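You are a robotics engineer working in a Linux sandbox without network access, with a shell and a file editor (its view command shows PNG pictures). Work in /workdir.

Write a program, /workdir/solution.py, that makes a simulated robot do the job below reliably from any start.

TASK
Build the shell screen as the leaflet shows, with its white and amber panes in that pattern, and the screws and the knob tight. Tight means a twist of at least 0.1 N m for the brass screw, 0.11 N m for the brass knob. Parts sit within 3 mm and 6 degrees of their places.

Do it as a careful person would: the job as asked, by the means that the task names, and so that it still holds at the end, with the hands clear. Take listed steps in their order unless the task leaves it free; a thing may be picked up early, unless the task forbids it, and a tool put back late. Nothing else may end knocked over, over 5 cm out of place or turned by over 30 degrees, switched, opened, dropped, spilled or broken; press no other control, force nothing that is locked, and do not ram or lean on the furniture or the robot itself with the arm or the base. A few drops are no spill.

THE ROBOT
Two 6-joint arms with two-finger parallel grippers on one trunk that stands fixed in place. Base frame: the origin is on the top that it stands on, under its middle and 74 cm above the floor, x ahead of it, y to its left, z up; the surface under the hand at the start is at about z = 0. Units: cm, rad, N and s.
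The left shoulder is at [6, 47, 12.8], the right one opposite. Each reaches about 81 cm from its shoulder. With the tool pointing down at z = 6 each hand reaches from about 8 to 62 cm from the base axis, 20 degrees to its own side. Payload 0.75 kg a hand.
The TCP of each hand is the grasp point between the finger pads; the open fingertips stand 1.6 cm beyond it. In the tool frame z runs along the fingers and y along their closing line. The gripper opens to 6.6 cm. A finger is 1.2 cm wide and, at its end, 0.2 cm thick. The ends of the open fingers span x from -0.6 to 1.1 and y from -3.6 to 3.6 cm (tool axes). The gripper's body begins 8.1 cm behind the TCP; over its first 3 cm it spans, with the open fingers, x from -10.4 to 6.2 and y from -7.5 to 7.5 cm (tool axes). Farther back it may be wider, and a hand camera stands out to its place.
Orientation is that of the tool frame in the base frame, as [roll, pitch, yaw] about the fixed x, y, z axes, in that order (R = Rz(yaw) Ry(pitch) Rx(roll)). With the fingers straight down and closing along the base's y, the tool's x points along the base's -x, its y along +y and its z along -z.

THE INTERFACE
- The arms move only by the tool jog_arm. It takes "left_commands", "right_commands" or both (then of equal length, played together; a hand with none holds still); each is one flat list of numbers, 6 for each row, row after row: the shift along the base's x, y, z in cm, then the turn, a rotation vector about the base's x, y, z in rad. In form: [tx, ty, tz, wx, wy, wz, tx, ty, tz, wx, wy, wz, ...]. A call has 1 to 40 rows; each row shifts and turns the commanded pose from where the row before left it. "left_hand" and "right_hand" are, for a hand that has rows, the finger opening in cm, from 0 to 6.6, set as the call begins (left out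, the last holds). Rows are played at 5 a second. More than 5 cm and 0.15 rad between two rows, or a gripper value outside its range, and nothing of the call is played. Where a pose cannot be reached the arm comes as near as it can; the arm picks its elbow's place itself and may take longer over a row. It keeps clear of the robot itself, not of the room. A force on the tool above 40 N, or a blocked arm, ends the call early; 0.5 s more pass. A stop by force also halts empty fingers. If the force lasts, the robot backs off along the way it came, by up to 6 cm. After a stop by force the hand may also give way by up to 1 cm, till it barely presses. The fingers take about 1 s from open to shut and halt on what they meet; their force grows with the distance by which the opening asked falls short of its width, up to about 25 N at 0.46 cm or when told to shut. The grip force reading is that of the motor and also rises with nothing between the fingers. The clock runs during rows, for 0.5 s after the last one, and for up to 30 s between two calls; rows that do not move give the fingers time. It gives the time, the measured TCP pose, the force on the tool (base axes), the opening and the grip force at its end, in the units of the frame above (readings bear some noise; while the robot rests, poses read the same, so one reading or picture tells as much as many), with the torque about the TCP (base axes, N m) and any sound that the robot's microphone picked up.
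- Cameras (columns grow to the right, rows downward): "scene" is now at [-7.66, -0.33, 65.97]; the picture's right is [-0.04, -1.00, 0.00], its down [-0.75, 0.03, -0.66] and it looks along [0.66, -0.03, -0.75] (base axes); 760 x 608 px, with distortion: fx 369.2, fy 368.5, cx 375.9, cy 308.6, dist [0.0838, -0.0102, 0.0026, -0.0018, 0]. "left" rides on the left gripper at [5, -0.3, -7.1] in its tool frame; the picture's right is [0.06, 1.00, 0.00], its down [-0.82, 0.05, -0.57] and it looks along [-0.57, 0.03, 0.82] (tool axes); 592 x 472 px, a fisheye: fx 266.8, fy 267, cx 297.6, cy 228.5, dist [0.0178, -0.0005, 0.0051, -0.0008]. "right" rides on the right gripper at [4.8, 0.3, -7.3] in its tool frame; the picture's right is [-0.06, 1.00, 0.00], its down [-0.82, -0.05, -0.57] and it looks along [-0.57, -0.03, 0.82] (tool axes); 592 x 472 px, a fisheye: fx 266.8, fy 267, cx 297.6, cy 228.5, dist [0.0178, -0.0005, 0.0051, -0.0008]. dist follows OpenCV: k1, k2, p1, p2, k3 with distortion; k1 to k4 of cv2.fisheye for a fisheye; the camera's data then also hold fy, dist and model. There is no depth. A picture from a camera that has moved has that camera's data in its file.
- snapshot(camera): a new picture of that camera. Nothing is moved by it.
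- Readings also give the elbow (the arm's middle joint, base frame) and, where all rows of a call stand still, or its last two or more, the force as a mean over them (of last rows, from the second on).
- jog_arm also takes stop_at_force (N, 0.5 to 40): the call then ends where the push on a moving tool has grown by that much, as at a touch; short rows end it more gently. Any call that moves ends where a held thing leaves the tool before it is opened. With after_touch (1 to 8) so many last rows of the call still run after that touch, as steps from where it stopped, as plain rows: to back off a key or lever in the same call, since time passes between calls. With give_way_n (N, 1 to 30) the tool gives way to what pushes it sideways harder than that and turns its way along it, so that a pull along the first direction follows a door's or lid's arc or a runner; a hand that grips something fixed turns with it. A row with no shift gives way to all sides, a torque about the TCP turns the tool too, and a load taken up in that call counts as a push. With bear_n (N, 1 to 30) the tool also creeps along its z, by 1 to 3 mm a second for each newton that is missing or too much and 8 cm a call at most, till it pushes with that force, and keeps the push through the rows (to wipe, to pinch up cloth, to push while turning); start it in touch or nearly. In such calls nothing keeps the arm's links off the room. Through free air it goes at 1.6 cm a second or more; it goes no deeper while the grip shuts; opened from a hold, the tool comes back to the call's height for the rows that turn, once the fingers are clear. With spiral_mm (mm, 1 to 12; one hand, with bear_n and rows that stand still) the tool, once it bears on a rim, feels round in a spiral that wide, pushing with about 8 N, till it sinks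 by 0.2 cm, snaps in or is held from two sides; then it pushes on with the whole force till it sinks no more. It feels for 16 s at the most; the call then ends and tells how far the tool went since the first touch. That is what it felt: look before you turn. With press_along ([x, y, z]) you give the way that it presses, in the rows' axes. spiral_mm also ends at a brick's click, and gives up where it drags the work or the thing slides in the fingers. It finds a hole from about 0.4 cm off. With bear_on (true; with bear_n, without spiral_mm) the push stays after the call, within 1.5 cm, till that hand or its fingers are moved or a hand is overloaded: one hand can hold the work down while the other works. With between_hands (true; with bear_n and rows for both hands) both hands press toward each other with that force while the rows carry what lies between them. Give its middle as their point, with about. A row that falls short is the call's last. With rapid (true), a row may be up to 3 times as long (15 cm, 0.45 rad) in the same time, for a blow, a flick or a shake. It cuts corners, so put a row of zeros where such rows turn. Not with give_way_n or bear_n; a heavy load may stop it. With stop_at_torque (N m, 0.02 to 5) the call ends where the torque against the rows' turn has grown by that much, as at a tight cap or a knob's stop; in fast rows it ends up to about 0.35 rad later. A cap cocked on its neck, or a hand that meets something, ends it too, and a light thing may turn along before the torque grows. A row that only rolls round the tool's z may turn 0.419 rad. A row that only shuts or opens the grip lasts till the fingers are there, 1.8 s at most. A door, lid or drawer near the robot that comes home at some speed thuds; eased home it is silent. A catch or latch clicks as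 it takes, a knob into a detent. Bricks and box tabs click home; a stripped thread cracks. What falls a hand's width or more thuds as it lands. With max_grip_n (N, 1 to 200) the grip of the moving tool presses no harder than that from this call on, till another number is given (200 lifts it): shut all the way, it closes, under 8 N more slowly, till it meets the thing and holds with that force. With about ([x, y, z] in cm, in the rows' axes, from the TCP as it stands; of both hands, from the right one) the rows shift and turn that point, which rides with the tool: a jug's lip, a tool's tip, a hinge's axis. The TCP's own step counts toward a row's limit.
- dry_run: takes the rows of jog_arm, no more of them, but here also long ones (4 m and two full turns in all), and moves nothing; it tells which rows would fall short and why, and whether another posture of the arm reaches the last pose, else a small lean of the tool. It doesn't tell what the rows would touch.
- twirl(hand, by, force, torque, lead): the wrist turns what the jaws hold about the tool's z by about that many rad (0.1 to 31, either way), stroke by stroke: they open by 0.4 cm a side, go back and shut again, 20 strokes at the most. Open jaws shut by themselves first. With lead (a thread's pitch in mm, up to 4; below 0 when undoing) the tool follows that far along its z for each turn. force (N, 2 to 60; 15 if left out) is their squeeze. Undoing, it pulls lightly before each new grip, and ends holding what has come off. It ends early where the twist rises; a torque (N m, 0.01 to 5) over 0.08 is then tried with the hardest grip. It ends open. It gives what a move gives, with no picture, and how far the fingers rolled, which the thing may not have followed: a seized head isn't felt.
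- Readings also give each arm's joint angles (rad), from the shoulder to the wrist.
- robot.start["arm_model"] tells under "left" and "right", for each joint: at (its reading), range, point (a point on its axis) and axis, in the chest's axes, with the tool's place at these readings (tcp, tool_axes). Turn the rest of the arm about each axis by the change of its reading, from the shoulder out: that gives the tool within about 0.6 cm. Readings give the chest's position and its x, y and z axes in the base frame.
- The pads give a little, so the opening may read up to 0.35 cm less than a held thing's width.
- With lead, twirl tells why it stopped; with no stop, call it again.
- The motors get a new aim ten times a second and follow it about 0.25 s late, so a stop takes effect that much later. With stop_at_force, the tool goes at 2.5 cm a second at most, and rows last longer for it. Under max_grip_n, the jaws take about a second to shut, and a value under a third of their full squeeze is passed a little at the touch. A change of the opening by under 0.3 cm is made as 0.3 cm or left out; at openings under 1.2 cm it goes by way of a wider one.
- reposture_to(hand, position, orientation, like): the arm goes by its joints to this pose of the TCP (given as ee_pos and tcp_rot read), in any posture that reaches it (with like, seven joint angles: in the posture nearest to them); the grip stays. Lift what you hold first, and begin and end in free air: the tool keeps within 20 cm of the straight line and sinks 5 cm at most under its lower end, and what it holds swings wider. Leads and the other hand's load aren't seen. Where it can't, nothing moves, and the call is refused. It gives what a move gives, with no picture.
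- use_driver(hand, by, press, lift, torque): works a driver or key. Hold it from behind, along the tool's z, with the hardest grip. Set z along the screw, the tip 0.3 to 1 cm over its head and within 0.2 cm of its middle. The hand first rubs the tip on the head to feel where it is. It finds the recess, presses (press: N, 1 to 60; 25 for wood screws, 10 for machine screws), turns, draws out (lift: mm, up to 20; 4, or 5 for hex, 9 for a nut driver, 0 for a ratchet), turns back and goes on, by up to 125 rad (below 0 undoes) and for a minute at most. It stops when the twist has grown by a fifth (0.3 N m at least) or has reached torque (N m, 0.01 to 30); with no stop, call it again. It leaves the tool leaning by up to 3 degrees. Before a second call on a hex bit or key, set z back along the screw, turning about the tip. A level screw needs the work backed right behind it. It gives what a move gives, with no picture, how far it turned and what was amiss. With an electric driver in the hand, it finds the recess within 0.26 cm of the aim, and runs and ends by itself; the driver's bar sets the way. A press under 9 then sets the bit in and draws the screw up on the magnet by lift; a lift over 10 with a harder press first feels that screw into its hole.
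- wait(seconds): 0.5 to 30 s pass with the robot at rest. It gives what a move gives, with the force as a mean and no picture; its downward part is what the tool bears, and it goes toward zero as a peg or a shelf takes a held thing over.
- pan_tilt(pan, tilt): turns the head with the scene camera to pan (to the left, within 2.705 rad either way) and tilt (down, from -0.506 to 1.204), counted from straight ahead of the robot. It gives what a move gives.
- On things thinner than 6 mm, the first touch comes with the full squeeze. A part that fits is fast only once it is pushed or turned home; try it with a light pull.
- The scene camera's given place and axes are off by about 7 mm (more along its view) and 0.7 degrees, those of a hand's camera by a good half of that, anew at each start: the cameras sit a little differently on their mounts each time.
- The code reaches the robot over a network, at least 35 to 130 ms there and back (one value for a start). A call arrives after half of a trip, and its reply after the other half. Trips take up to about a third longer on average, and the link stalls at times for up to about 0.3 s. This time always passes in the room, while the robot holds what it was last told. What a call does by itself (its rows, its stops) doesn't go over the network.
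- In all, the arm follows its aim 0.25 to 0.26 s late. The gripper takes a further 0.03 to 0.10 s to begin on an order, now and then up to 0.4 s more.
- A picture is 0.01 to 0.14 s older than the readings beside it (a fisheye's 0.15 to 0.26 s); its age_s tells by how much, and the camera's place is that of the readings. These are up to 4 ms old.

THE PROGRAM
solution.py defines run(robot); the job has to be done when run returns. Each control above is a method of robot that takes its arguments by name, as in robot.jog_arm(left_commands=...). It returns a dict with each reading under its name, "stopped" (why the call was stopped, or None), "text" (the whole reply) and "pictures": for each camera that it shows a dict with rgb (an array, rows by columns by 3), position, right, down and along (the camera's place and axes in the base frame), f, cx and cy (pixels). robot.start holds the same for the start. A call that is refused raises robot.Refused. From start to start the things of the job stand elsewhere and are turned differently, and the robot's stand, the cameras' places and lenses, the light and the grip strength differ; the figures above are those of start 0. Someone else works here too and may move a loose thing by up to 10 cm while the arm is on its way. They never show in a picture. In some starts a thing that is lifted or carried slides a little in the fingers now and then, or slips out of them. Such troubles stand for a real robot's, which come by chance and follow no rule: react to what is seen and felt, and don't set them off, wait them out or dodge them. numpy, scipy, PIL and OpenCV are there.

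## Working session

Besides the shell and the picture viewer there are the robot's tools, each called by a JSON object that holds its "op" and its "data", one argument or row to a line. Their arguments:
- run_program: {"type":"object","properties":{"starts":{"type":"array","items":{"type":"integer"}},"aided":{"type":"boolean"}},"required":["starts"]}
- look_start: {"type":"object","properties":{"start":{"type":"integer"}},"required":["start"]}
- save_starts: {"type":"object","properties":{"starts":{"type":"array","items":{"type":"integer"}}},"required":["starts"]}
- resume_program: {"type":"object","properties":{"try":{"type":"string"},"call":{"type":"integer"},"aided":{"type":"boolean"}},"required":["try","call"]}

Start 0 reads:
time_s: 0.0
left_ee_pos: [33.73, 10.97, 23.17]
left_tcp_rot: [3.131, -0.007, 3.141]
left_ft_force: [-0.1, -1.9, 0.8]
left_torque: [0.05, 0.02, 0.02]
left_gripper_width: 6.59
left_grip_force: 0.1
left_joint angles: [0.915, 0.356, 0.0, 1.072, 0.0, 1.728, 0.913]
left_elbow: [15.81, 34.3, 38.8]
right_ee_pos: [32.51, -14.06, 23.24]
right_tcp_rot: [-3.133, -0.007, -3.14]
right_ft_force: [-0.1, 0.5, -0.9]
right_torque: [0.0, -0.02, 0.01]
right_gripper_width: 6.59
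right_grip_force: 0.0
right_joint angles: [0.894, 0.23, 0.0, 1.255, 0.0, 1.669, 0.89]
right_elbow: [13.9, -37.2, 40.71]
chest position: [0.0, -0.01, 12.78]
chest axes: [[1.0, 0.0, 0.0], [0.0, 1.0, 0.0], [0.0, 0.0, 1.0]]
head pan, tilt: [-0.038, 0.85]
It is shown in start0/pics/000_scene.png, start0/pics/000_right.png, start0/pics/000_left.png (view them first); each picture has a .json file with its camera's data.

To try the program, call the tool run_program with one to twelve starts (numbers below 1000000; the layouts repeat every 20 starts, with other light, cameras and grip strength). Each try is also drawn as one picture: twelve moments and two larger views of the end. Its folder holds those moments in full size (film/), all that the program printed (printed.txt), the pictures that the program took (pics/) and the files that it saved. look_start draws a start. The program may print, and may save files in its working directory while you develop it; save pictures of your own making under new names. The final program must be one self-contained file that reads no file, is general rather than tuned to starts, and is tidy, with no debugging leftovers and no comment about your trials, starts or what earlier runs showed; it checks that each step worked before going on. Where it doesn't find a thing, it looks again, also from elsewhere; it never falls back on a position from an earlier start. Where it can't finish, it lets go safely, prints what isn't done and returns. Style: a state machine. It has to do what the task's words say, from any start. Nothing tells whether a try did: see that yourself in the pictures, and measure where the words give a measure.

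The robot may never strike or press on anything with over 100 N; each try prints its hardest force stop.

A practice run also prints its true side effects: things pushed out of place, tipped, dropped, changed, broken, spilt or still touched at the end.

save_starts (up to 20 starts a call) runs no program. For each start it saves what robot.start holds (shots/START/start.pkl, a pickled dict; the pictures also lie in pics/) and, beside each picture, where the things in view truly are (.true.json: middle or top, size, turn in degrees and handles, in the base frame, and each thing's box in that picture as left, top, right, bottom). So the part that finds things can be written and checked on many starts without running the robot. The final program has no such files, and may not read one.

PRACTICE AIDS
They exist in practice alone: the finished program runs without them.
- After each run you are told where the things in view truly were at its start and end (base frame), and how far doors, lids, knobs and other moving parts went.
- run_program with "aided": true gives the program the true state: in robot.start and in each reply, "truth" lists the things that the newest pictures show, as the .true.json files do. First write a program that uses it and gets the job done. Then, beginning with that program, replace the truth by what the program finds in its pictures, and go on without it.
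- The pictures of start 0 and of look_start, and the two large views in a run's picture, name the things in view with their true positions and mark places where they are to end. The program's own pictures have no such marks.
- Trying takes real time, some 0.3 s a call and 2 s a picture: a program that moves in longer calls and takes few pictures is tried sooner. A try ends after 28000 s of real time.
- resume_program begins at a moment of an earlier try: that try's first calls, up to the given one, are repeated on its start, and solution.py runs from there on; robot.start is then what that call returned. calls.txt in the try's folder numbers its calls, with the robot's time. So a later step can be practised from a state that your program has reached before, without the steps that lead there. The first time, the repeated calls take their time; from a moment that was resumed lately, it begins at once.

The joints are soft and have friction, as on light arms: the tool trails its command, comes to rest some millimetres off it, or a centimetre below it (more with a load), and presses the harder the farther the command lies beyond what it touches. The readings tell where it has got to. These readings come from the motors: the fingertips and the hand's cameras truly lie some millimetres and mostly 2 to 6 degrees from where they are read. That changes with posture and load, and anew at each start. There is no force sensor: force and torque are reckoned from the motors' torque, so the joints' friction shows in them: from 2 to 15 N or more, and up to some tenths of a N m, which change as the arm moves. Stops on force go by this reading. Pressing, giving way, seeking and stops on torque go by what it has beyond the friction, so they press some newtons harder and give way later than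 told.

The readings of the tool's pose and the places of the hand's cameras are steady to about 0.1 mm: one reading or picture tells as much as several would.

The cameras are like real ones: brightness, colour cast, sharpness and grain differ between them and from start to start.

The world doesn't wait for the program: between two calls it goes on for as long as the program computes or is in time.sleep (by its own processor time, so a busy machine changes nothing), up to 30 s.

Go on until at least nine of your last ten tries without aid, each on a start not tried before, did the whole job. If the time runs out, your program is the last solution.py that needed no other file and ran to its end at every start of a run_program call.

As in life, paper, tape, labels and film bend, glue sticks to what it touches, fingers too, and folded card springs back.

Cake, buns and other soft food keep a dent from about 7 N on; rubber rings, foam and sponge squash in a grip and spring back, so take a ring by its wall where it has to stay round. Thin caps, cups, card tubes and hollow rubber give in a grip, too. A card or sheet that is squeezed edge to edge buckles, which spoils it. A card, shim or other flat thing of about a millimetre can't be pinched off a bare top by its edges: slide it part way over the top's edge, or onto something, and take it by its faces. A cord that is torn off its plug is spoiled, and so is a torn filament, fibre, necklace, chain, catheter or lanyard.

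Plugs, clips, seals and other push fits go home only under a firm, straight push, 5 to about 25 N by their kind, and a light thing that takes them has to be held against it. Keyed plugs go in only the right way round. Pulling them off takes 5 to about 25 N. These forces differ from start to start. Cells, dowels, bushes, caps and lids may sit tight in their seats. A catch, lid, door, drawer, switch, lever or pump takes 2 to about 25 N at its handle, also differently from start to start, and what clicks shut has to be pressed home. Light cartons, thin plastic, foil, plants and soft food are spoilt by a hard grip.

```bash
cd /workdir; ls -laR . | head -50; cat start0/pics/*.json; nproc; free -g; python3 -V
```

```text
.:
total 16
drwxr-xr-x  4 agent agent 4096 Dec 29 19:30 .
drwxr-xr-x 22 root  root  4096 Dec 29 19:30 ..
drwxr-xr-x  2 agent agent 4096 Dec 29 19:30 pics
drwxr-xr-x  3 agent agent 4096 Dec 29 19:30 start0

./pics:
total 8
drwxr-xr-x 2 agent agent 4096 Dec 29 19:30 .
drwxr-xr-x 4 agent agent 4096 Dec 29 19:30 ..

./start0:
total 12
drwxr-xr-x 3 agent agent 4096 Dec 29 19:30 .
drwxr-xr-x 4 agent agent 4096 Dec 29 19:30 ..
drwxr-xr-x 2 agent agent 4096 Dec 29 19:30 pics

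./start0/pics:
total 1436
drwxr-xr-x 2 agent agent   4096 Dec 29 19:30 .
drwxr-xr-x 3 agent agent   4096 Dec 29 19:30 ..
-rw-r--r-- 1 agent agent    271 Jan  1  1970 000_left.json
-rw-r--r-- 1 agent agent 420576 Jan  1  1970 000_left.png
-rw-r--r-- 1 agent agent    272 Jan  1  1970 000_right.json
-rw-r--r-- 1 agent agent 378653 Jan  1  1970 000_right.png
-rw-r--r-- 1 agent agent    274 Jan  1  1970 000_scene.json
-rw-r--r-- 1 agent agent 644507 Jan  1  1970 000_scene.png
{"position": [28.81, 10.65, 30.35], "right": [-0.059, 0.9982, 0.0127], "down": [0.8209, 0.0413, 0.5695], "along": [0.5679, 0.0441, -0.8219], "f": 266.8, "cx": 297.6, "cy": 228.5, "fy": 267.0, "dist": [0.0178, -0.0005, 0.0051, -0.0008], "model": "fisheye", "age_s": 0.213}{"position": [27.85, -13.77, 30.68], "right": [0.0577, 0.9983, -0.0085], "down": [0.821, -0.0427, 0.5693], "along": [0.568, -0.0399, -0.822], "f": 266.8, "cx": 297.6, "cy": 228.5, "fy": 267.0, "dist": [0.0178, -0.0005, 0.0051, -0.0008], "model": "fisheye", "age_s": 0.229}{"position": [-7.66, -0.33, 65.97], "right": [-0.0392, -0.9992, 0.0], "down": [-0.7511, 0.0294, -0.6595], "along": [0.659, -0.0258, -0.7517], "f": 369.2, "cx": 375.9, "cy": 308.6, "fy": 368.5, "dist": [0.0838, -0.0102, 0.0026, -0.0018, 0], "model": "radial", "age_s": 0.036}2
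               total        used        free      shared  buff/cache   available
Mem:               3           0           3           0           0           3
Swap:              0           0           0
Python 3.13.15
```

View /workdir/start0/pics/000_scene.png

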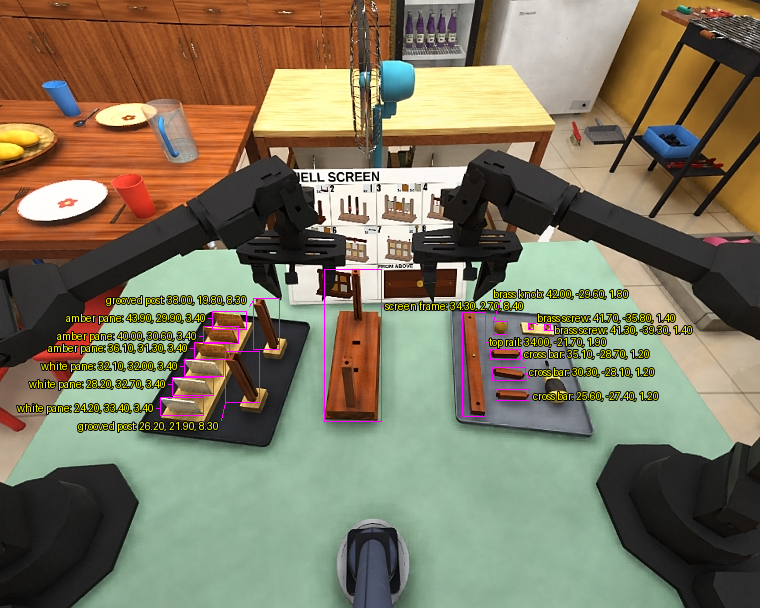

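View /workdir/start0/pics/000_right.png

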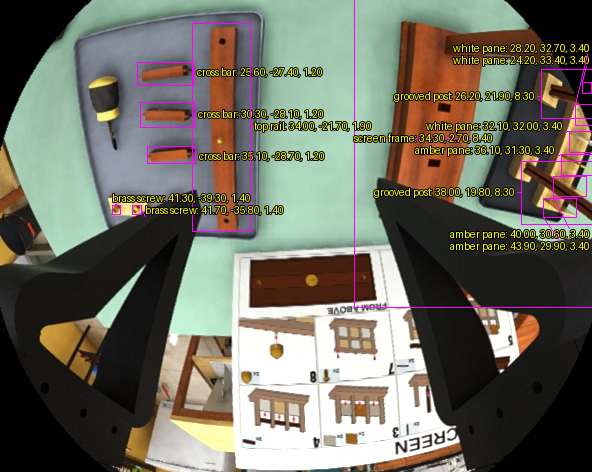

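View /workdir/start0/pics/000_left.png

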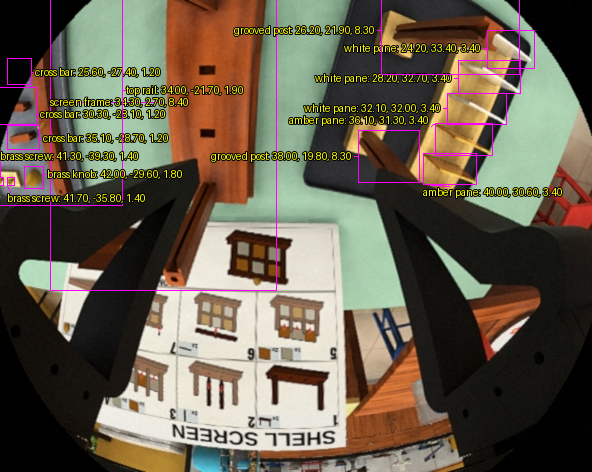

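{"op": "save_starts", "data": {
  "starts": [0,1,2,3,4,5,6,7,8,9,10,11,12,13,14,15,16,17,18,19]
}}

```text
shots/0: start.pkl, pics/000_scene.true.json, pics/000_right.true.json, pics/000_left.true.json
shots/1: start.pkl, pics/000_scene.true.json, pics/000_right.true.json, pics/000_left.true.json
shots/2: start.pkl, pics/000_scene.true.json, pics/000_right.true.json, pics/000_left.true.json
shots/3: start.pkl, pics/000_scene.true.json, pics/000_right.true.json, pics/000_left.true.json
shots/4: start.pkl, pics/000_scene.true.json, pics/000_right.true.json, pics/000_left.true.json
shots/5: start.pkl, pics/000_scene.true.json, pics/000_right.true.json, pics/000_left.true.json
shots/6: start.pkl, pics/000_scene.true.json, pics/000_right.true.json, pics/000_left.true.json
shots/7: start.pkl, pics/000_scene.true.json, pics/000_right.true.json, pics/000_left.true.json
shots/8: start.pkl, pics/000_scene.true.json, pics/000_right.true.json, pics/000_left.true.json
shots/9: start.pkl, pics/000_scene.true.json, pics/000_right.true.json, pics/000_left.true.json
shots/10: start.pkl, pics/000_scene.true.json, pics/000_right.true.json, pics/000_left.true.json
shots/11: start.pkl, pics/000_scene.true.json, pics/000_right.true.json, pics/000_left.true.json
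shots/12: start.pkl, pics/000_scene.true.json, pics/000_right.true.json, pics/000_left.true.json
shots/13: start.pkl, pics/000_scene.true.json, pics/000_right.true.json, pics/000_left.true.json
shots/14: start.pkl, pics/000_scene.true.json, pics/000_right.true.json, pics/000_left.true.json
shots/15: start.pkl, pics/000_scene.true.json, pics/000_right.true.json, pics/000_left.true.json
shots/16: start.pkl, pics/000_scene.true.json, pics/000_right.true.json, pics/000_left.true.json
shots/17: start.pkl, pics/000_scene.true.json, pics/000_right.true.json, pics/000_left.true.json
shots/18: start.pkl, pics/000_scene.true.json, pics/000_right.true.json, pics/000_left.true.json
shots/19: start.pkl, pics/000_scene.true.json, pics/000_right.true.json, pics/000_left.true.json
```

```bash
cd /workdir; ls -R shots/0; cat shots/0/pics/000_scene.true.json; echo; python3 -c "
import pickle
d=pickle.load(open('shots/0/start.pkl','rb'))
for k,v in d.items():
    if k=='pictures':
        for c,p in v.items(): print(c,{a:(b if a!='rgb' else b.shape) for a,b in p.items()})
    else: print(k,v)
"; pip list 2>/dev/null
```

```text
shots/0:
pics
start.pkl

shots/0/pics:
000_left.json
000_left.png
000_left.true.json
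000_right.json
000_right.png
000_right.true.json
000_scene.json
000_scene.png
000_scene.true.json
{"time_s": 0.0, "things": [{"name": "screen frame", "centre": [34.3, 2.7, 8.4], "size": [25.0, 10.0, 16.8], "yaw": -4.0, "tilt": 0, "foot_top_z": [0.0, 16.8], "box": [324, 269, 381, 421]}, {"name": "white pane", "centre": [24.2, 33.4, 3.4], "size": [6.0, 0.2, 6.0], "yaw": -100.0, "tilt": 0, "foot_top_z": [0.4, 6.4], "box": [160, 397, 203, 415]}, {"name": "amber pane", "centre": [36.1, 31.3, 3.4], "size": [6.0, 0.2, 6.0], "yaw": -100.0, "tilt": 0, "foot_top_z": [0.4, 6.4], "box": [194, 342, 229, 359]}, {"name": "white pane", "centre": [28.2, 32.7, 3.4], "size": [6.0, 0.2, 6.0], "yaw": -100.0, "tilt": 0, "foot_top_z": [0.4, 6.4], "box": [172, 377, 213, 395]}, {"name": "amber pane", "centre": [40.0, 30.6, 3.4], "size": [6.0, 0.2, 6.0], "yaw": -100.0, "tilt": 0, "foot_top_z": [0.4, 6.4], "box": [203, 326, 238, 343]}, {"name": "white pane", "centre": [32.1, 32.0, 3.4], "size": [6.0, 0.2, 6.0], "yaw": -100.0, "tilt": 0, "foot_top_z": [0.4, 6.4], "box": [184, 359, 223, 376]}, {"name": "amber pane", "centre": [43.9, 29.9, 3.4], "size": [6.0, 0.2, 6.0], "yaw": -100.0, "tilt": 0, "foot_top_z": [0.4, 6.4], "box": [212, 311, 246, 329]}, {"name": "grooved post", "centre": [26.2, 21.9, 8.3], "size": [1.5, 1.6, 15.7], "yaw": -100.0, "tilt": 0, "foot_top_z": [0.5, 16.2], "box": [225, 351, 259, 402]}, {"name": "grooved post", "centre": [38.0, 19.8, 8.3], "size": [1.5, 1.6, 15.7], "yaw": -100.0, "tilt": 0, "foot_top_z": [0.5, 16.2], "box": [253, 298, 279, 349]}, {"name": "cross bar", "centre": [35.1, -28.7, 1.2], "size": [6.0, 1.2, 1.6], "yaw": -94.0, "tilt": 0, "foot_top_z": [0.4, 2.0], "box": [490, 349, 520, 359]}, {"name": "cross bar", "centre": [30.3, -28.1, 1.2], "size": [6.0, 1.2, 1.6],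 "yaw": -103.0, "tilt": 0, "foot_top_z": [0.4, 2.0], "box": [492, 367, 525, 380]}, {"name": "cross bar", "centre": [25.6, -27.4, 1.2], "size": [6.0, 1.2, 1.6], "yaw": -96.0, "tilt": 0, "foot_top_z": [0.4, 2.0], "box": [495, 389, 529, 400]}, {"name": "top rail", "centre": [34.0, -21.7, 1.9], "size": [24.1, 2.5, 2.9], "yaw": -8.0, "tilt": 0, "foot_top_z": [0.4, 3.3], "box": [462, 312, 485, 416]}, {"name": "brass screw", "centre": [41.7, -35.8, 1.4], "size": [1.1, 1.1, 2.0], "yaw": -98.0, "tilt": 0, "foot_top_z": [0.4, 2.4], "box": [528, 323, 533, 329]}, {"name": "brass screw", "centre": [41.3, -39.3, 1.4], "size": [1.1, 1.1, 2.0], "yaw": -98.0, "tilt": 0, "foot_top_z": [0.4, 2.4], "box": [544, 324, 550, 330]}, {"name": "brass knob", "centre": [42.0, -29.6, 1.8], "size": [2.6, 2.6, 2.8], "yaw": -98.0, "tilt": 0, "foot_top_z": [0.4, 3.2], "box": [493, 321, 507, 334]}]}
stopped None
text time_s: 0.0
left_ee_pos: [33.73, 10.97, 23.17]
left_tcp_rot: [3.131, -0.007, 3.141]
left_ft_force: [-0.1, -1.9, 0.8]
left_torque: [0.05, 0.02, 0.02]
left_gripper_width: 6.59
left_grip_force: 0.1
left_joint angles: [0.915, 0.356, 0.0, 1.072, 0.0, 1.728, 0.913]
left_elbow: [15.81, 34.3, 38.8]
right_ee_pos: [32.51, -14.06, 23.24]
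right_tcp_rot: [-3.133, -0.007, -3.14]
right_ft_force: [-0.1, 0.5, -0.9]
right_torque: [0.0, -0.02, 0.01]
right_gripper_width: 6.59
right_grip_force: 0.0
right_joint angles: [0.894, 0.23, 0.0, 1.255, 0.0, 1.669, 0.89]
right_elbow: [13.9, -37.2, 40.71]
chest position: [0.0, -0.01, 12.78]
chest axes: [[1.0, 0.0, 0.0], [0.0, 1.0, 0.0], [0.0, 0.0, 1.0]]
head pan, tilt: [-0.038, 0.85]
time_s 0.0
left_ee_pos [33.73, 10.97, 23.17]
left_tcp_rot [3.131, -0.007, 3.141]
left_ft_force [-0.1, -1.9, 0.8]
left_torque [0.05, 0.02, 0.02]
left_gripper_width 6.59
left_grip_force 0.1
left_joint angles [0.915, 0.356, 0.0, 1.072, 0.0, 1.728, 0.913]
left_elbow [15.81, 34.3, 38.8]
right_ee_pos [32.51, -14.06, 23.24]
right_tcp_rot [-3.133, -0.007, -3.14]
right_ft_force [-0.1, 0.5, -0.9]
right_torque [0.0, -0.02, 0.01]
right_gripper_width 6.59
right_grip_force 0.0
right_joint angles [0.894, 0.23, 0.0, 1.255, 0.0, 1.669, 0.89]
right_elbow [13.9, -37.2, 40.71]
chest position [0.0, -0.01, 12.78]
chest axes [[1.0, 0.0, 0.0], [0.0, 1.0, 0.0], [0.0, 0.0, 1.0]]
head pan, tilt [-0.038, 0.85]
scene {'position': array([-7.66, -0.33, 65.97]), 'right': array([-0.0392, -0.9992,  0.    ]), 'down': array([-0.7511,  0.0294, -0.6595]), 'along': array([ 0.659 , -0.0258, -0.7517]), 'f': 369.2, 'cx': 375.9, 'cy': 308.6, 'fy': 368.5, 'dist': array([ 0.0838, -0.0102,  0.0026, -0.0018,  0.    ]), 'model': 'radial', 'age_s': 0.036, 'rgb': (608, 760, 3)}
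right {'position': array([ 27.85, -13.77,  30.68]), 'right': array([ 0.0577,  0.9983, -0.0085]), 'down': array([ 0.821 , -0.0427,  0.5693]), 'along': array([ 0.568 , -0.0399, -0.822 ]), 'f': 266.8, 'cx': 297.6, 'cy': 228.5, 'fy': 267.0, 'dist': array([ 0.0178, -0.0005,  0.0051, -0.0008]), 'model': 'fisheye', 'age_s': 0.229, 'rgb': (472, 592, 3)}
left {'position': array([28.81, 10.65, 30.35]), 'right': array([-0.059 ,  0.9982,  0.0127]), 'down': array([0.8209, 0.0413, 0.5695]), 'along': array([ 0.5679,  0.0441, -0.8219]), 'f': 266.8, 'cx': 297.6, 'cy': 228.5, 'fy': 267.0, 'dist': array([ 0.0178, -0.0005,  0.0051, -0.0008]), 'model': 'fisheye', 'age_s': 0.213, 'rgb': (472, 592, 3)}
arm_model {'left': {'at': [0.91473, 0.35657, 0.00017, 1.07076, 0.0, 1.72823, 0.91298], 'range': [[-3.05433, 3.05433], [-1.81514, 1.22173], [0.0, 0.0], [0.03491, 3.10669], [-3.05433, 3.05433], [-1.8326, 2.19911], [-3.05433, 3.05433]], 'point': [[6.0, 47.0, -4.8], [6.0, 47.0, 0.0], [6.0, 47.0, 0.0], [15.79, 34.28, 26.04], [27.87, 18.6, 28.9], [33.9, 10.76, 30.33], [33.82, 10.87, 19.86]], 'axis': [[0.0, 0.0, -1.0], [0.7924, 0.61, 0.0], [0.0, 0.0, 0.0], [0.7924, 0.61, 0.0], [-0.6038, 0.7842, -0.143], [0.7924, 0.61, 0.0], [0.0084, -0.011, 0.9999]], 'slides': [False, False, False, False, False, False, False], 'tcp': [33.74, 10.98, 10.36], 'tool_axes': [[-1.0, 0.0008, 0.0076], [0.0009, 0.9999, 0.011], [-0.0076, 0.011, -0.9999]]}, 'right': {'at': [0.89308, 0.23003, 0.0, 1.25542, 0.0007, 1.66871, 0.89064], 'range': [[-3.05433, 3.05433], [-1.81514, 1.22173], [0.0, 0.0], [0.03491, 3.10669], [-3.05433, 3.05433], [-1.8326, 2.19911], [-3.05433, 3.05433]], 'point': [[6.0, -47.0, -4.8], [6.0, -47.0, 0.0], [6.0, -47.0, 0.0], [13.92, -37.16, 27.86], [26.42, -21.63, 29.56], [32.67, -13.87, 30.42], [32.58, -13.97,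 19.94]], 'axis': [[0.0, 0.0, 1.0], [-0.779, 0.627, 0.0], [0.0, 0.0, 0.0], [-0.779, 0.627, 0.0], [0.6247, 0.7762, 0.0853], [-0.779, 0.627, 0.0006], [-0.0083, -0.0094, -0.9999]], 'slides': [False, False, False, False, False, False, False], 'tcp': [32.51, -14.06, 10.44], 'tool_axes': [[-1.0, -0.0017, 0.0076], [-0.0018, 1.0, -0.0093], [-0.0076, -0.0094, -0.9999]]}}
```

```bash
cd /workdir; python3 -c "
import numpy, scipy, cv2, PIL; print(numpy.__version__, scipy.__version__, cv2.__version__, PIL.__version__)
import importlib
for m in ['matplotlib','numba','torch','sklearn','skimage','mujoco']:
    try: importlib.import_module(m); print(m,'ok')
    except Exception as e: print(m,'no')
"; which gcc g++ cc; python3 -c "
import json
for s in range(20):
    d=json.load(open(f'shots/{s}/pics/000_scene.true.json'))
    print('START',s)
    for t in d['things']:
        print('  ',t['name'],t['centre'],t['size'],t['yaw'],t['tilt'])
" | head -150
```

```text
2.3.5 1.16.1 4.12.0 12.3.0
matplotlib no
numba no
torch no
sklearn no
skimage no
mujoco ok
START 0
   screen frame [34.3, 2.7, 8.4] [25.0, 10.0, 16.8] -4.0 0
   white pane [24.2, 33.4, 3.4] [6.0, 0.2, 6.0] -100.0 0
   amber pane [36.1, 31.3, 3.4] [6.0, 0.2, 6.0] -100.0 0
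   white pane [28.2, 32.7, 3.4] [6.0, 0.2, 6.0] -100.0 0
   amber pane [40.0, 30.6, 3.4] [6.0, 0.2, 6.0] -100.0 0
   white pane [32.1, 32.0, 3.4] [6.0, 0.2, 6.0] -100.0 0
   amber pane [43.9, 29.9, 3.4] [6.0, 0.2, 6.0] -100.0 0
   grooved post [26.2, 21.9, 8.3] [1.5, 1.6, 15.7] -100.0 0
   grooved post [38.0, 19.8, 8.3] [1.5, 1.6, 15.7] -100.0 0
   cross bar [35.1, -28.7, 1.2] [6.0, 1.2, 1.6] -94.0 0
   cross bar [30.3, -28.1, 1.2] [6.0, 1.2, 1.6] -103.0 0
   cross bar [25.6, -27.4, 1.2] [6.0, 1.2, 1.6] -96.0 0
   top rail [34.0, -21.7, 1.9] [24.1, 2.5, 2.9] -8.0 0
   brass screw [41.7, -35.8, 1.4] [1.1, 1.1, 2.0] -98.0 0
   brass screw [41.3, -39.3, 1.4] [1.1, 1.1, 2.0] -98.0 0
   brass knob [42.0, -29.6, 1.8] [2.6, 2.6, 2.8] -98.0 0
START 1
   screen frame [34.3, 2.0, 8.4] [25.0, 10.0, 16.8] -22.0 0
   white pane [23.6, 31.7, 3.4] [6.0, 0.2, 6.0] -95.0 0
   amber pane [35.6, 30.7, 3.4] [6.0, 0.2, 6.0] -95.0 0
   white pane [27.6, 31.4, 3.4] [6.0, 0.2, 6.0] -95.0 0
   amber pane [39.6, 30.4, 3.4] [6.0, 0.2, 6.0] -95.0 0
   white pane [31.6, 31.0, 3.4] [6.0, 0.2, 6.0] -95.0 0
   amber pane [43.6, 30.1, 3.4] [6.0, 0.2, 6.0] -95.0 0
   grooved post [26.7, 20.4, 8.3] [1.5, 1.6, 15.7] -95.0 0
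   grooved post [38.7, 19.4, 8.3] [1.5, 1.6, 15.7] -95.0 0
   cross bar [35.7, -27.7, 1.2] [6.0, 1.2, 1.6] -94.0 0
   cross bar [31.0, -27.0, 1.2] [6.0, 1.2, 1.6] -103.0 0
   cross bar [26.2, -26.3, 1.2] [6.0, 1.2, 1.6] -96.0 0
   top rail [34.7, -20.6, 1.9] [24.1, 2.5, 2.9] -8.0 0
   brass screw [42.2, -34.9, 1.4] [1.1, 1.1, 2.0] -98.0 0
   brass screw [41.7, -38.3, 1.4] [1.1, 1.1, 2.0] -98.0 0
   brass knob [42.6, -28.7, 1.8] [2.6, 2.6, 2.8] -98.0 0
START 2
   screen frame [34.7, 3.8, 8.4] [25.0, 10.0, 16.8] -155.0 0
   white pane [24.2, 35.4, 3.4] [6.0, 0.2, 6.0] -99.0 0
   amber pane [36.1, 33.4, 3.4] [6.0, 0.2, 6.0] -99.0 0
   white pane [28.2, 34.7, 3.4] [6.0, 0.2, 6.0] -99.0 0
   amber pane [40.0, 32.8, 3.4] [6.0, 0.2, 6.0] -99.0 0
   white pane [32.1, 34.1, 3.4] [6.0, 0.2, 6.0] -99.0 0
   amber pane [44.0, 32.2, 3.4] [6.0, 0.2, 6.0] -99.0 0
   grooved post [26.4, 23.9, 8.3] [1.5, 1.6, 15.7] -99.0 0
   grooved post [38.2, 21.9, 8.3] [1.5, 1.6, 15.7] -99.0 0
   cross bar [35.3, -21.6, 1.2] [6.0, 1.2, 1.6] -90.0 0
   cross bar [30.5, -21.2, 1.2] [6.0, 1.2, 1.6] -99.0 0
   cross bar [25.8, -20.8, 1.2] [6.0, 1.2, 1.6] -92.0 0
   top rail [33.9, -14.6, 1.9] [24.1, 2.5, 2.9] -4.0 0
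   brass screw [42.3, -28.3, 1.4] [1.1, 1.1, 2.0] -94.0 0
   brass screw [42.1, -31.8, 1.4] [1.1, 1.1, 2.0] -94.0 0
   brass knob [42.3, -22.1, 1.8] [2.6, 2.6, 2.8] -94.0 0
START 3
   screen frame [32.9, -2.7, 8.4] [25.0, 10.0, 16.8] 91.0 0
   white pane [22.3, 29.7, 3.4] [6.0, 0.2, 6.0] -87.0 0
   amber pane [34.2, 30.4, 3.4] [6.0, 0.2, 6.0] -87.0 0
   white pane [26.2, 29.9, 3.4] [6.0, 0.2, 6.0] -87.0 0
   amber pane [38.2, 30.6, 3.4] [6.0, 0.2, 6.0] -87.0 0
   white pane [30.2, 30.1, 3.4] [6.0, 0.2, 6.0] -87.0 0
   amber pane [42.2, 30.8, 3.4] [6.0, 0.2, 6.0] -87.0 0
   grooved post [26.9, 18.9, 8.3] [1.5, 1.6, 15.7] -87.0 0
   grooved post [38.9, 19.6, 8.3] [1.5, 1.6, 15.7] -87.0 0
   cross bar [34.6, -29.5, 1.2] [6.0, 1.2, 1.6] -90.0 0
   cross bar [29.8, -29.2, 1.2] [6.0, 1.2, 1.6] -99.0 0
   cross bar [25.0, -28.8, 1.2] [6.0, 1.2, 1.6] -92.0 0
   top rail [33.1, -22.6, 1.9] [24.1, 2.5, 2.9] -4.0 0
   brass screw [41.6, -36.2, 1.4] [1.1, 1.1, 2.0] -94.0 0
   brass screw [41.4, -39.7, 1.4] [1.1, 1.1, 2.0] -94.0 0
   brass knob [41.6, -30.0, 1.8] [2.6, 2.6, 2.8] -94.0 0
START 4
   screen frame [33.6, -1.0, 8.4] [25.0, 10.0, 16.8] 93.0 0
   white pane [24.1, 31.7, 3.4] [6.0, 0.2, 6.0] -92.0 0
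   amber pane [36.0, 31.3, 3.4] [6.0, 0.2, 6.0] -92.0 0
   white pane [28.1, 31.5, 3.4] [6.0, 0.2, 6.0] -92.0 0
   amber pane [40.0, 31.2, 3.4] [6.0, 0.2, 6.0] -92.0 0
   white pane [32.0, 31.4, 3.4] [6.0, 0.2, 6.0] -92.0 0
   amber pane [44.0, 31.1, 3.4] [6.0, 0.2, 6.0] -92.0 0
   grooved post [27.7, 20.5, 8.3] [1.5, 1.6, 15.7] -92.0 0
   grooved post [39.7, 20.2, 8.3] [1.5, 1.6, 15.7] -92.0 0
   cross bar [34.9, -32.5, 1.2] [6.0, 1.2, 1.6] -82.0 0
   cross bar [30.2, -32.9, 1.2] [6.0, 1.2, 1.6] -91.0 0
   cross bar [25.4, -33.2, 1.2] [6.0, 1.2, 1.6] -84.0 0
   top rail [32.4, -25.9, 1.9] [24.1, 2.5, 2.9] 4.0 0
   brass screw [42.9, -38.1, 1.4] [1.1, 1.1, 2.0] -86.0 0
   brass screw [43.2, -41.6, 1.4] [1.1, 1.1, 2.0] -86.0 0
   brass knob [41.9, -32.0, 1.8] [2.6, 2.6, 2.8] -86.0 0
START 5
   screen frame [33.2, 1.3, 8.4] [25.0, 10.0, 16.8] 2.0 0
   white pane [23.3, 27.6, 3.4] [6.0, 0.2, 6.0] -87.0 0
   amber pane [35.3, 28.2, 3.4] [6.0, 0.2, 6.0] -87.0 0
   white pane [27.3, 27.8, 3.4] [6.0, 0.2, 6.0] -87.0 0
   amber pane [39.3, 28.4, 3.4] [6.0, 0.2, 6.0] -87.0 0
   white pane [31.3, 28.0, 3.4] [6.0, 0.2, 6.0] -87.0 0
   amber pane [43.3, 28.6, 3.4] [6.0, 0.2, 6.0] -87.0 0
   grooved post [27.8, 16.8, 8.3] [1.5, 1.6, 15.7] -87.0 0
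   grooved post [39.8, 17.4, 8.3] [1.5, 1.6, 15.7] -87.0 0
   cross bar [36.0, -24.7, 1.2] [6.0, 1.2, 1.6] -89.0 0
   cross bar [31.2, -24.5, 1.2] [6.0, 1.2, 1.6] -98.0 0
   cross bar [26.4, -24.2, 1.2] [6.0, 1.2, 1.6] -91.0 0
   top rail [34.3, -17.8, 1.9] [24.1, 2.5, 2.9] -3.0 0
   brass screw [43.1, -31.3, 1.4] [1.1, 1.1, 2.0] -93.0 0
   brass screw [42.9, -34.8, 1.4] [1.1, 1.1, 2.0] -93.0 0
   brass knob [42.9, -25.1, 1.8] [2.6, 2.6, 2.8] -93.0 0
START 6
   screen frame [29.4, -2.1, 8.4] [25.0, 10.0, 16.8] -46.0 0
   white pane [23.0, 31.5, 3.4] [6.0, 0.2, 6.0] -90.0 0
   amber pane [35.0, 31.5, 3.4] [6.0, 0.2, 6.0] -90.0 0
   white pane [27.0, 31.5, 3.4] [6.0, 0.2, 6.0] -90.0 0
   amber pane [39.0, 31.5, 3.4] [6.0, 0.2, 6.0] -90.0 0
   white pane [31.0, 31.5, 3.4] [6.0, 0.2, 6.0] -90.0 0
   amber pane [43.0, 31.5, 3.4] [6.0, 0.2, 6.0] -90.0 0
   grooved post [27.0, 20.5, 8.3] [1.5, 1.6, 15.7] -90.0 0
   grooved post [39.0, 20.5, 8.3] [1.5, 1.6, 15.7] -90.0 0
   cross bar [34.8, -30.1, 1.2] [6.0, 1.2, 1.6] -85.0 0
   cross bar [30.0, -30.2, 1.2] [6.0, 1.2, 1.6] -94.0 0
   cross bar [25.2, -30.3, 1.2] [6.0, 1.2, 1.6] -87.0 0
   top rail [32.7, -23.4, 1.9] [24.1, 2.5, 2.9] 1.0 0
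   brass screw [42.4, -36.2, 1.4] [1.1, 1.1, 2.0] -89.0 0
   brass screw [42.5, -39.7, 1.4] [1.1, 1.1, 2.0] -89.0 0
   brass knob [41.8, -30.0, 1.8] [2.6, 2.6, 2.8] -89.0 0
START 7
   screen frame [41.2, -2.1, 8.4] [25.0, 10.0, 16.8] 105.0 0
   white pane [23.8, 31.6, 3.4] [6.0, 0.2, 6.0] -91.0 0
   amber pane [35.8, 31.4, 3.4] [6.0, 0.2, 6.0] -91.0 0
   white pane [27.8, 31.5, 3.4] [6.0, 0.2, 6.0] -91.0 0
   amber pane [39.8, 31.4, 3.4] [6.0, 0.2, 6.0] -91.0 0
   white pane [31.8, 31.5, 3.4] [6.0, 0.2, 6.0] -91.0 0
   amber pane [43.8, 31.4, 3.4] [6.0, 0.2, 6.0] -91.0 0
   grooved post [27.7, 20.5, 8.3] [1.5, 1.6, 15.7] -91.0 0
   grooved post [39.7, 20.4, 8.3] [1.5, 1.6, 15.7] -91.0 0
   cross bar [35.2, -30.7, 1.2] [6.0, 1.2, 1.6] -83.0 0
   cross bar [30.4, -30.9, 1.2] [6.0, 1.2, 1.6] -92.0 0
   cross bar [25.6, -31.2, 1.2] [6.0, 1.2, 1.6] -85.0 0
   top rail [32.8, -24.0, 1.9] [24.1, 2.5, 2.9] 3.0 0
   brass screw [43.0, -36.5, 1.4] [1.1, 1.1, 2.0] -87.0 0
   brass screw [43.2, -40.0, 1.4] [1.1, 1.1, 2.0] -87.0 0
   brass knob [42.2, -30.3, 1.8] [2.6, 2.6, 2.8] -87.0 0
START 8
   screen frame [38.3, -0.4, 8.4] [25.0, 10.0, 16.8] 124.0 0
   white pane [22.2, 32.5, 3.4] [6.0, 0.2, 6.0] -94.0 0
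   amber pane [34.2, 31.7, 3.4] [6.0, 0.2, 6.0] -94.0 0
   white pane [26.2, 32.2, 3.4] [6.0, 0.2, 6.0] -94.0 0
   amber pane [38.2, 31.4, 3.4] [6.0, 0.2, 6.0] -94.0 0
   white pane [30.2, 32.0, 3.4] [6.0, 0.2, 6.0] -94.0 0
   amber pane [42.2, 31.2, 3.4] [6.0, 0.2, 6.0] -94.0 0
   grooved post [25.4, 21.3, 8.3] [1.5, 1.6, 15.7] -94.0 0
   grooved post [37.4, 20.5, 8.3] [1.5, 1.6, 15.7] -94.0 0
   cross bar [35.3, -27.6, 1.2] [6.0, 1.2, 1.6] -82.0 0
   cross bar [30.5, -27.9, 1.2] [6.0, 1.2, 1.6] -91.0 0
   cross bar [25.7, -28.3, 1.2] [6.0, 1.2, 1.6] -84.0 0
   top rail [32.8, -20.9, 1.9] [24.1, 2.5, 2.9] 4.0 0which: no gcc in (/usr/local/sbin:/usr/local/bin:/usr/sbin:/usr/bin:/sbin:/bin)
which: no g++ in (/usr/local/sbin:/usr/local/bin:/usr/sbin:/usr/bin:/sbin:/bin)
which: no cc in (/usr/local/sbin:/usr/local/bin:/usr/sbin:/usr/bin:/sbin:/bin)
Traceback (most recent call last):
  File "<string>", line 7, in <module>
    print('  ',t['name'],t['centre'],t['size'],t['yaw'],t['tilt'])
    ~~~~~^^^^^^^^^^^^^^^^^^^^^^^^^^^^^^^^^^^^^^^^^^^^^^^^^^^^^^^^^
BrokenPipeError: [Errno 32] Broken pipe
```

```bash
cd /workdir; mkdir -p tmp; python3 -c "
from PIL import Image
for k in range(0,20,4):
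    W=Image.new('RGB',(1520,1216))
    for i in range(4):
        W.paste(Image.open(f'shots/{k+i}/pics/000_scene.png'),((i%2)*760,(i//2)*608))
    W.save(f'tmp/m{k}.png')
"
```

```text
(no output)
```

View /workdir/tmp/m0.png

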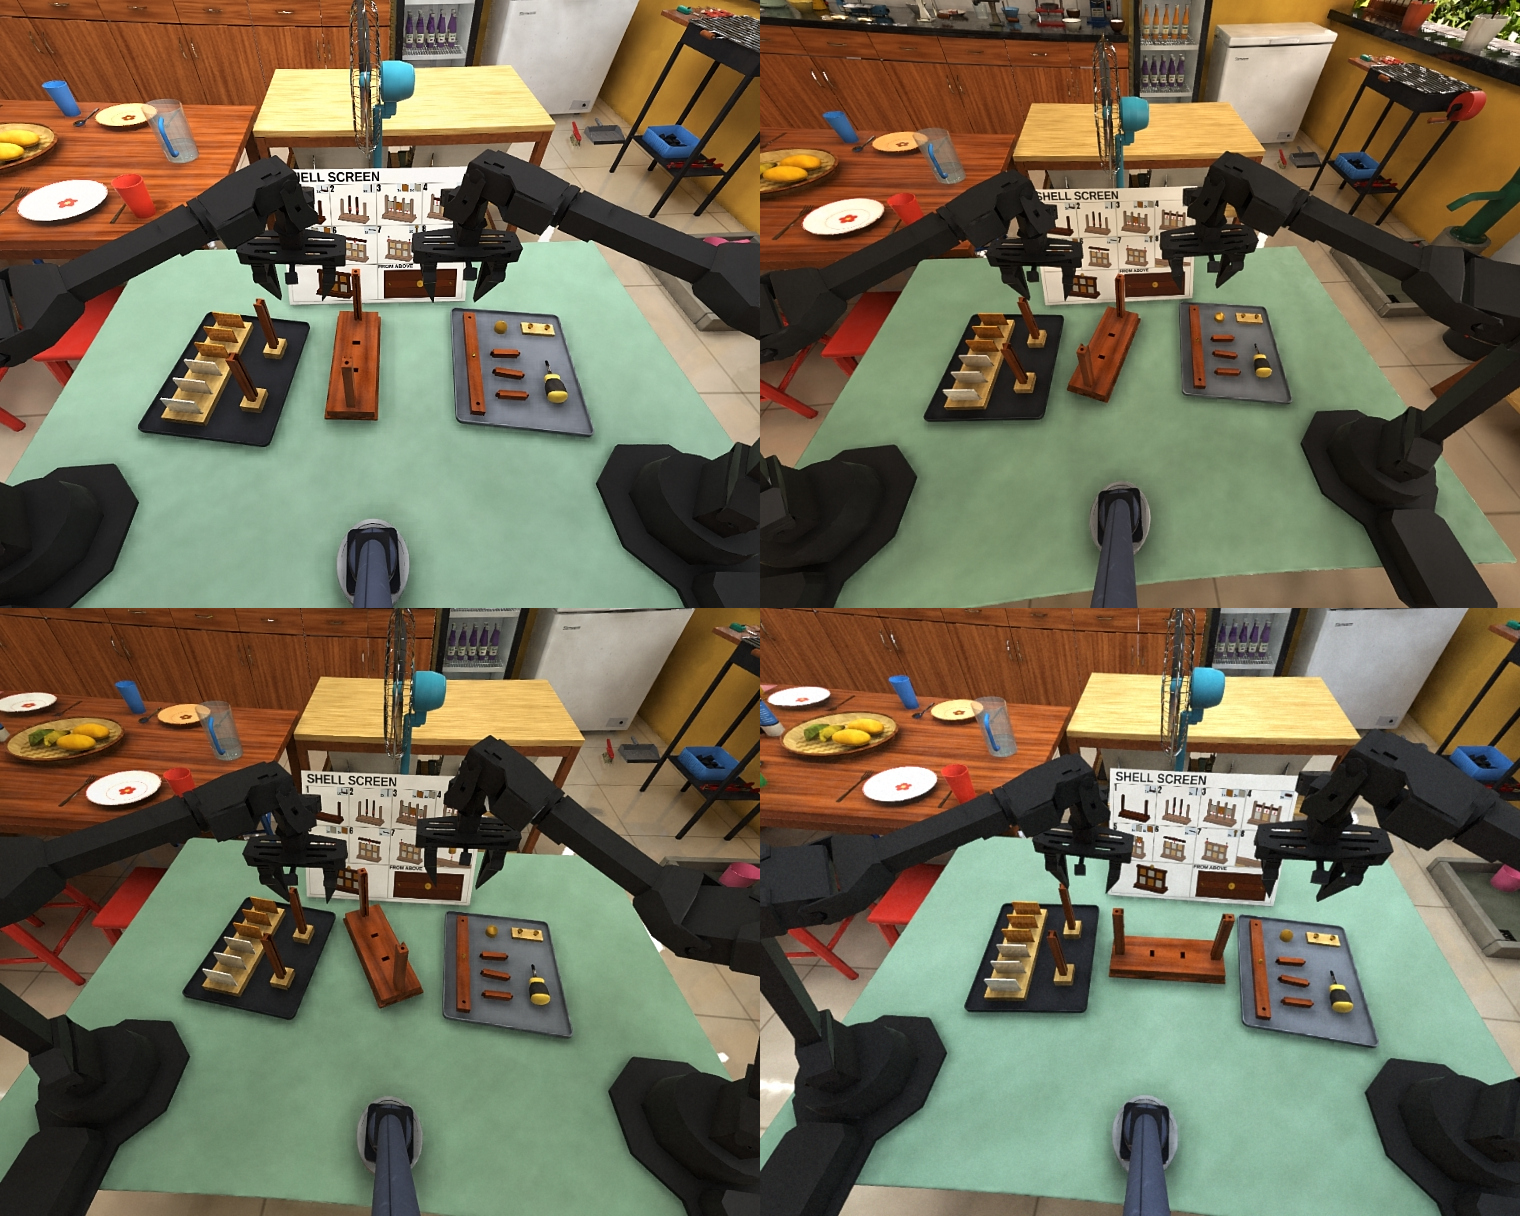

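```bash
cd /workdir; python3 -c "
import json
for s in range(20):
    d=json.load(open(f'shots/{s}/pics/000_scene.true.json'))
    T=d['things']
    g=lambda n:[t for t in T if t['name']==n]
    f=g('screen frame')[0]
    print(s,'frame',f['centre'][:2],f['yaw'],f['size'],'panes',''.join(t['name'][0] for t in sorted([t for t in T if 'pane' in t['name']],key=lambda t:t['centre'][0])),[ (t['centre'][:2],t['yaw']) for t in g('grooved post')][:1],[(t['centre'][:2],t['yaw']) for t in g('top rail')],len(T))
"
```

```text
0 frame [34.3, 2.7] -4.0 [25.0, 10.0, 16.8] panes wwwaaa [([26.2, 21.9], -100.0)] [([34.0, -21.7], -8.0)] 16
1 frame [34.3, 2.0] -22.0 [25.0, 10.0, 16.8] panes wwwaaa [([26.7, 20.4], -95.0)] [([34.7, -20.6], -8.0)] 16
2 frame [34.7, 3.8] -155.0 [25.0, 10.0, 16.8] panes wwwaaa [([26.4, 23.9], -99.0)] [([33.9, -14.6], -4.0)] 16
3 frame [32.9, -2.7] 91.0 [25.0, 10.0, 16.8] panes wwwaaa [([26.9, 18.9], -87.0)] [([33.1, -22.6], -4.0)] 16
4 frame [33.6, -1.0] 93.0 [25.0, 10.0, 16.8] panes wwwaaa [([27.7, 20.5], -92.0)] [([32.4, -25.9], 4.0)] 16
5 frame [33.2, 1.3] 2.0 [25.0, 10.0, 16.8] panes wwwaaa [([27.8, 16.8], -87.0)] [([34.3, -17.8], -3.0)] 16
6 frame [29.4, -2.1] -46.0 [25.0, 10.0, 16.8] panes wwwaaa [([27.0, 20.5], -90.0)] [([32.7, -23.4], 1.0)] 16
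7 frame [41.2, -2.1] 105.0 [25.0, 10.0, 16.8] panes wwwaaa [([27.7, 20.5], -91.0)] [([32.8, -24.0], 3.0)] 16
8 frame [38.3, -0.4] 124.0 [25.0, 10.0, 16.8] panes wwwaaa [([25.4, 21.3], -94.0)] [([32.8, -20.9], 4.0)] 16
9 frame [37.0, -6.8] 56.0 [25.0, 10.0, 16.8] panes wwwaaa [([26.3, 14.8], -90.0)] [([33.1, -28.0], -2.0)] 16
10 frame [32.9, -3.3] 178.0 [25.0, 10.0, 16.8] panes wwwaaa [([25.6, 20.4], -100.0)] [([34.9, -22.4], -5.0)] 16
11 frame [35.5, 2.2] -20.0 [25.0, 10.0, 16.8] panes wwwaaa [([27.8, 20.5], -92.0)] [([33.5, -26.6], -3.0)] 16
12 frame [32.5, -2.8] 61.0 [25.0, 10.0, 16.8] panes wwwaaa [([28.8, 18.8], -87.0)] [([33.6, -24.7], -10.0)] 16
13 frame [29.8, -5.3] 168.0 [25.0, 10.0, 16.8] panes wwwaaa [([26.6, 18.4], -87.0)] [([32.1, -24.5], 5.0)] 16
14 frame [36.0, 1.8] -172.0 [25.0, 10.0, 16.8] panes wwwaaa [([25.5, 25.4], -92.0)] [([33.7, -16.8], -8.0)] 16
15 frame [30.6, -4.6] 153.0 [25.0, 10.0, 16.8] panes wwwaaa [([23.4, 21.0], -102.0)] [([33.6, -25.4], -2.0)] 16
16 frame [30.6, -2.3] 47.0 [25.0, 10.0, 16.8] panes wwwaaa [([28.1, 18.8], -84.0)] [([32.8, -21.3], -2.0)] 16
17 frame [33.5, -5.8] -176.0 [25.0, 10.0, 16.8] panes wwwaaa [([25.6, 19.7], -95.0)] [([34.3, -23.4], -12.0)] 16
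18 frame [30.3, -0.3] 29.0 [25.0, 10.0, 16.8] panes wwwaaa [([26.0, 19.1], -90.0)] [([34.3, -19.5], -11.0)] 16
19 frame [35.5, -7.0] -21.0 [25.0, 10.0, 16.8] panes wwwaaa [([23.8, 21.3], -100.0)] [([34.2, -25.3], -5.0)] 16
```

```bash
cd /workdir; python3 -c "
from PIL import Image
a=Image.open('shots/0/pics/000_left.png').rotate(180).crop((230,0,560,270)).resize((990,810),Image.LANCZOS)
b=Image.open('shots/0/pics/000_right.png').rotate(180).crop((120,0,380,240)).resize((780,720),Image.LANCZOS)
W=Image.new('RGB',(1770,810));W.paste(a,(0,0));W.paste(b,(990,0));W.save('tmp/a.png')
"
```

```text
(no output)
```

View /workdir/tmp/a.png

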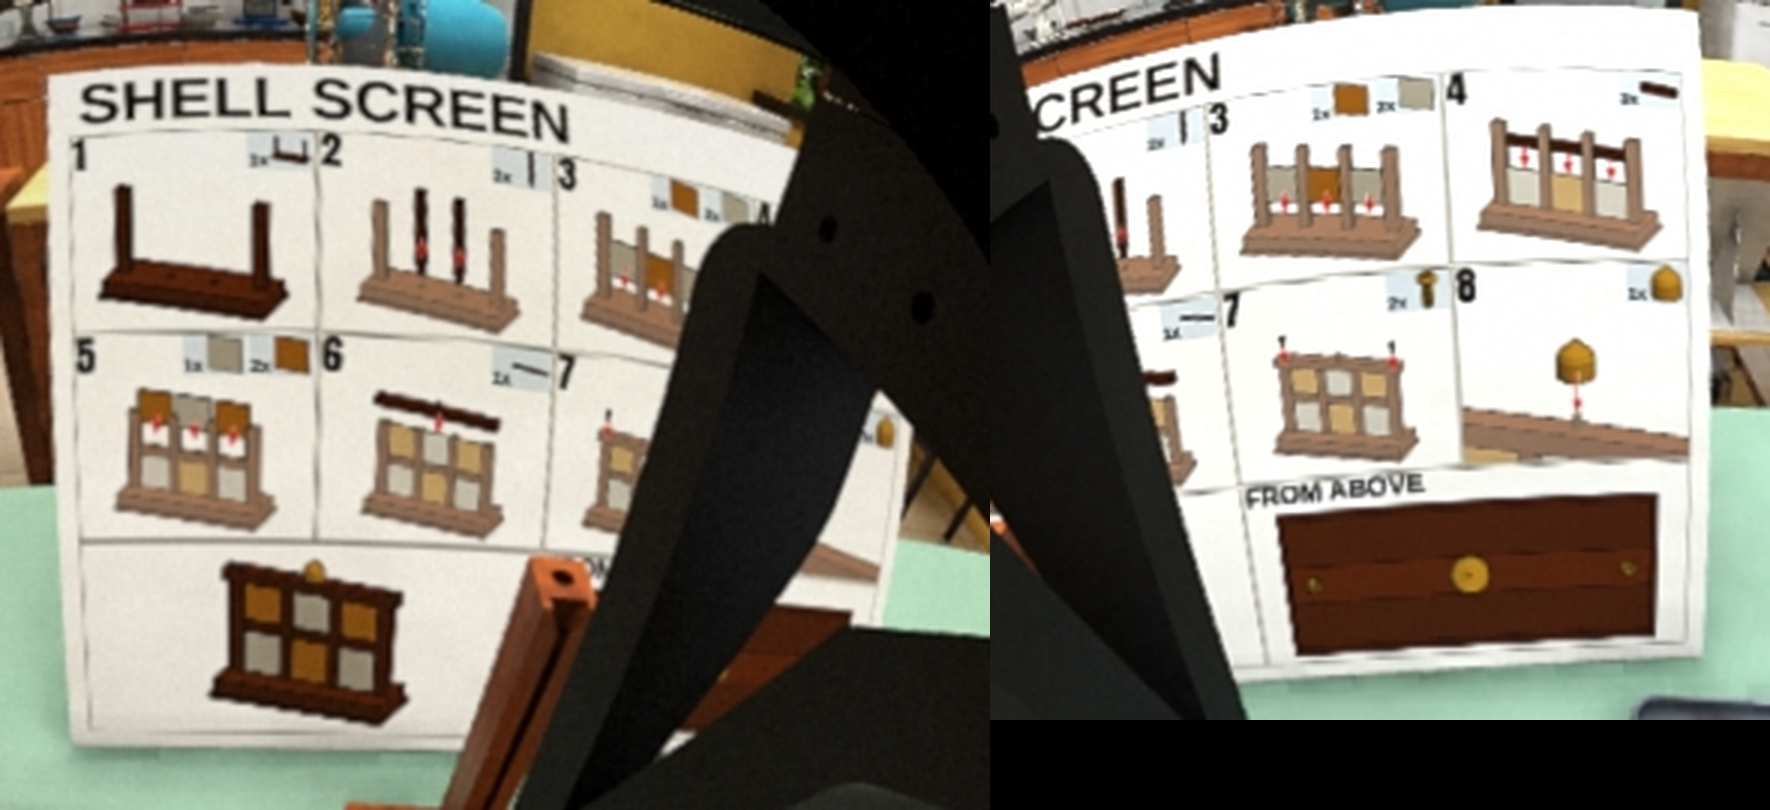

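```bash
cd /workdir; python3 -c "
from PIL import Image
W=Image.new('RGB',(5*400,4*300))
for s in range(20):
    a=Image.open(f'shots/{s}/pics/000_scene.png').crop((280,150,520,330)).resize((400,300),Image.LANCZOS)
    W.paste(a,((s%5)*400,(s//5)*300))
W.save('tmp/a.png')
"
```

```text
(no output)
```

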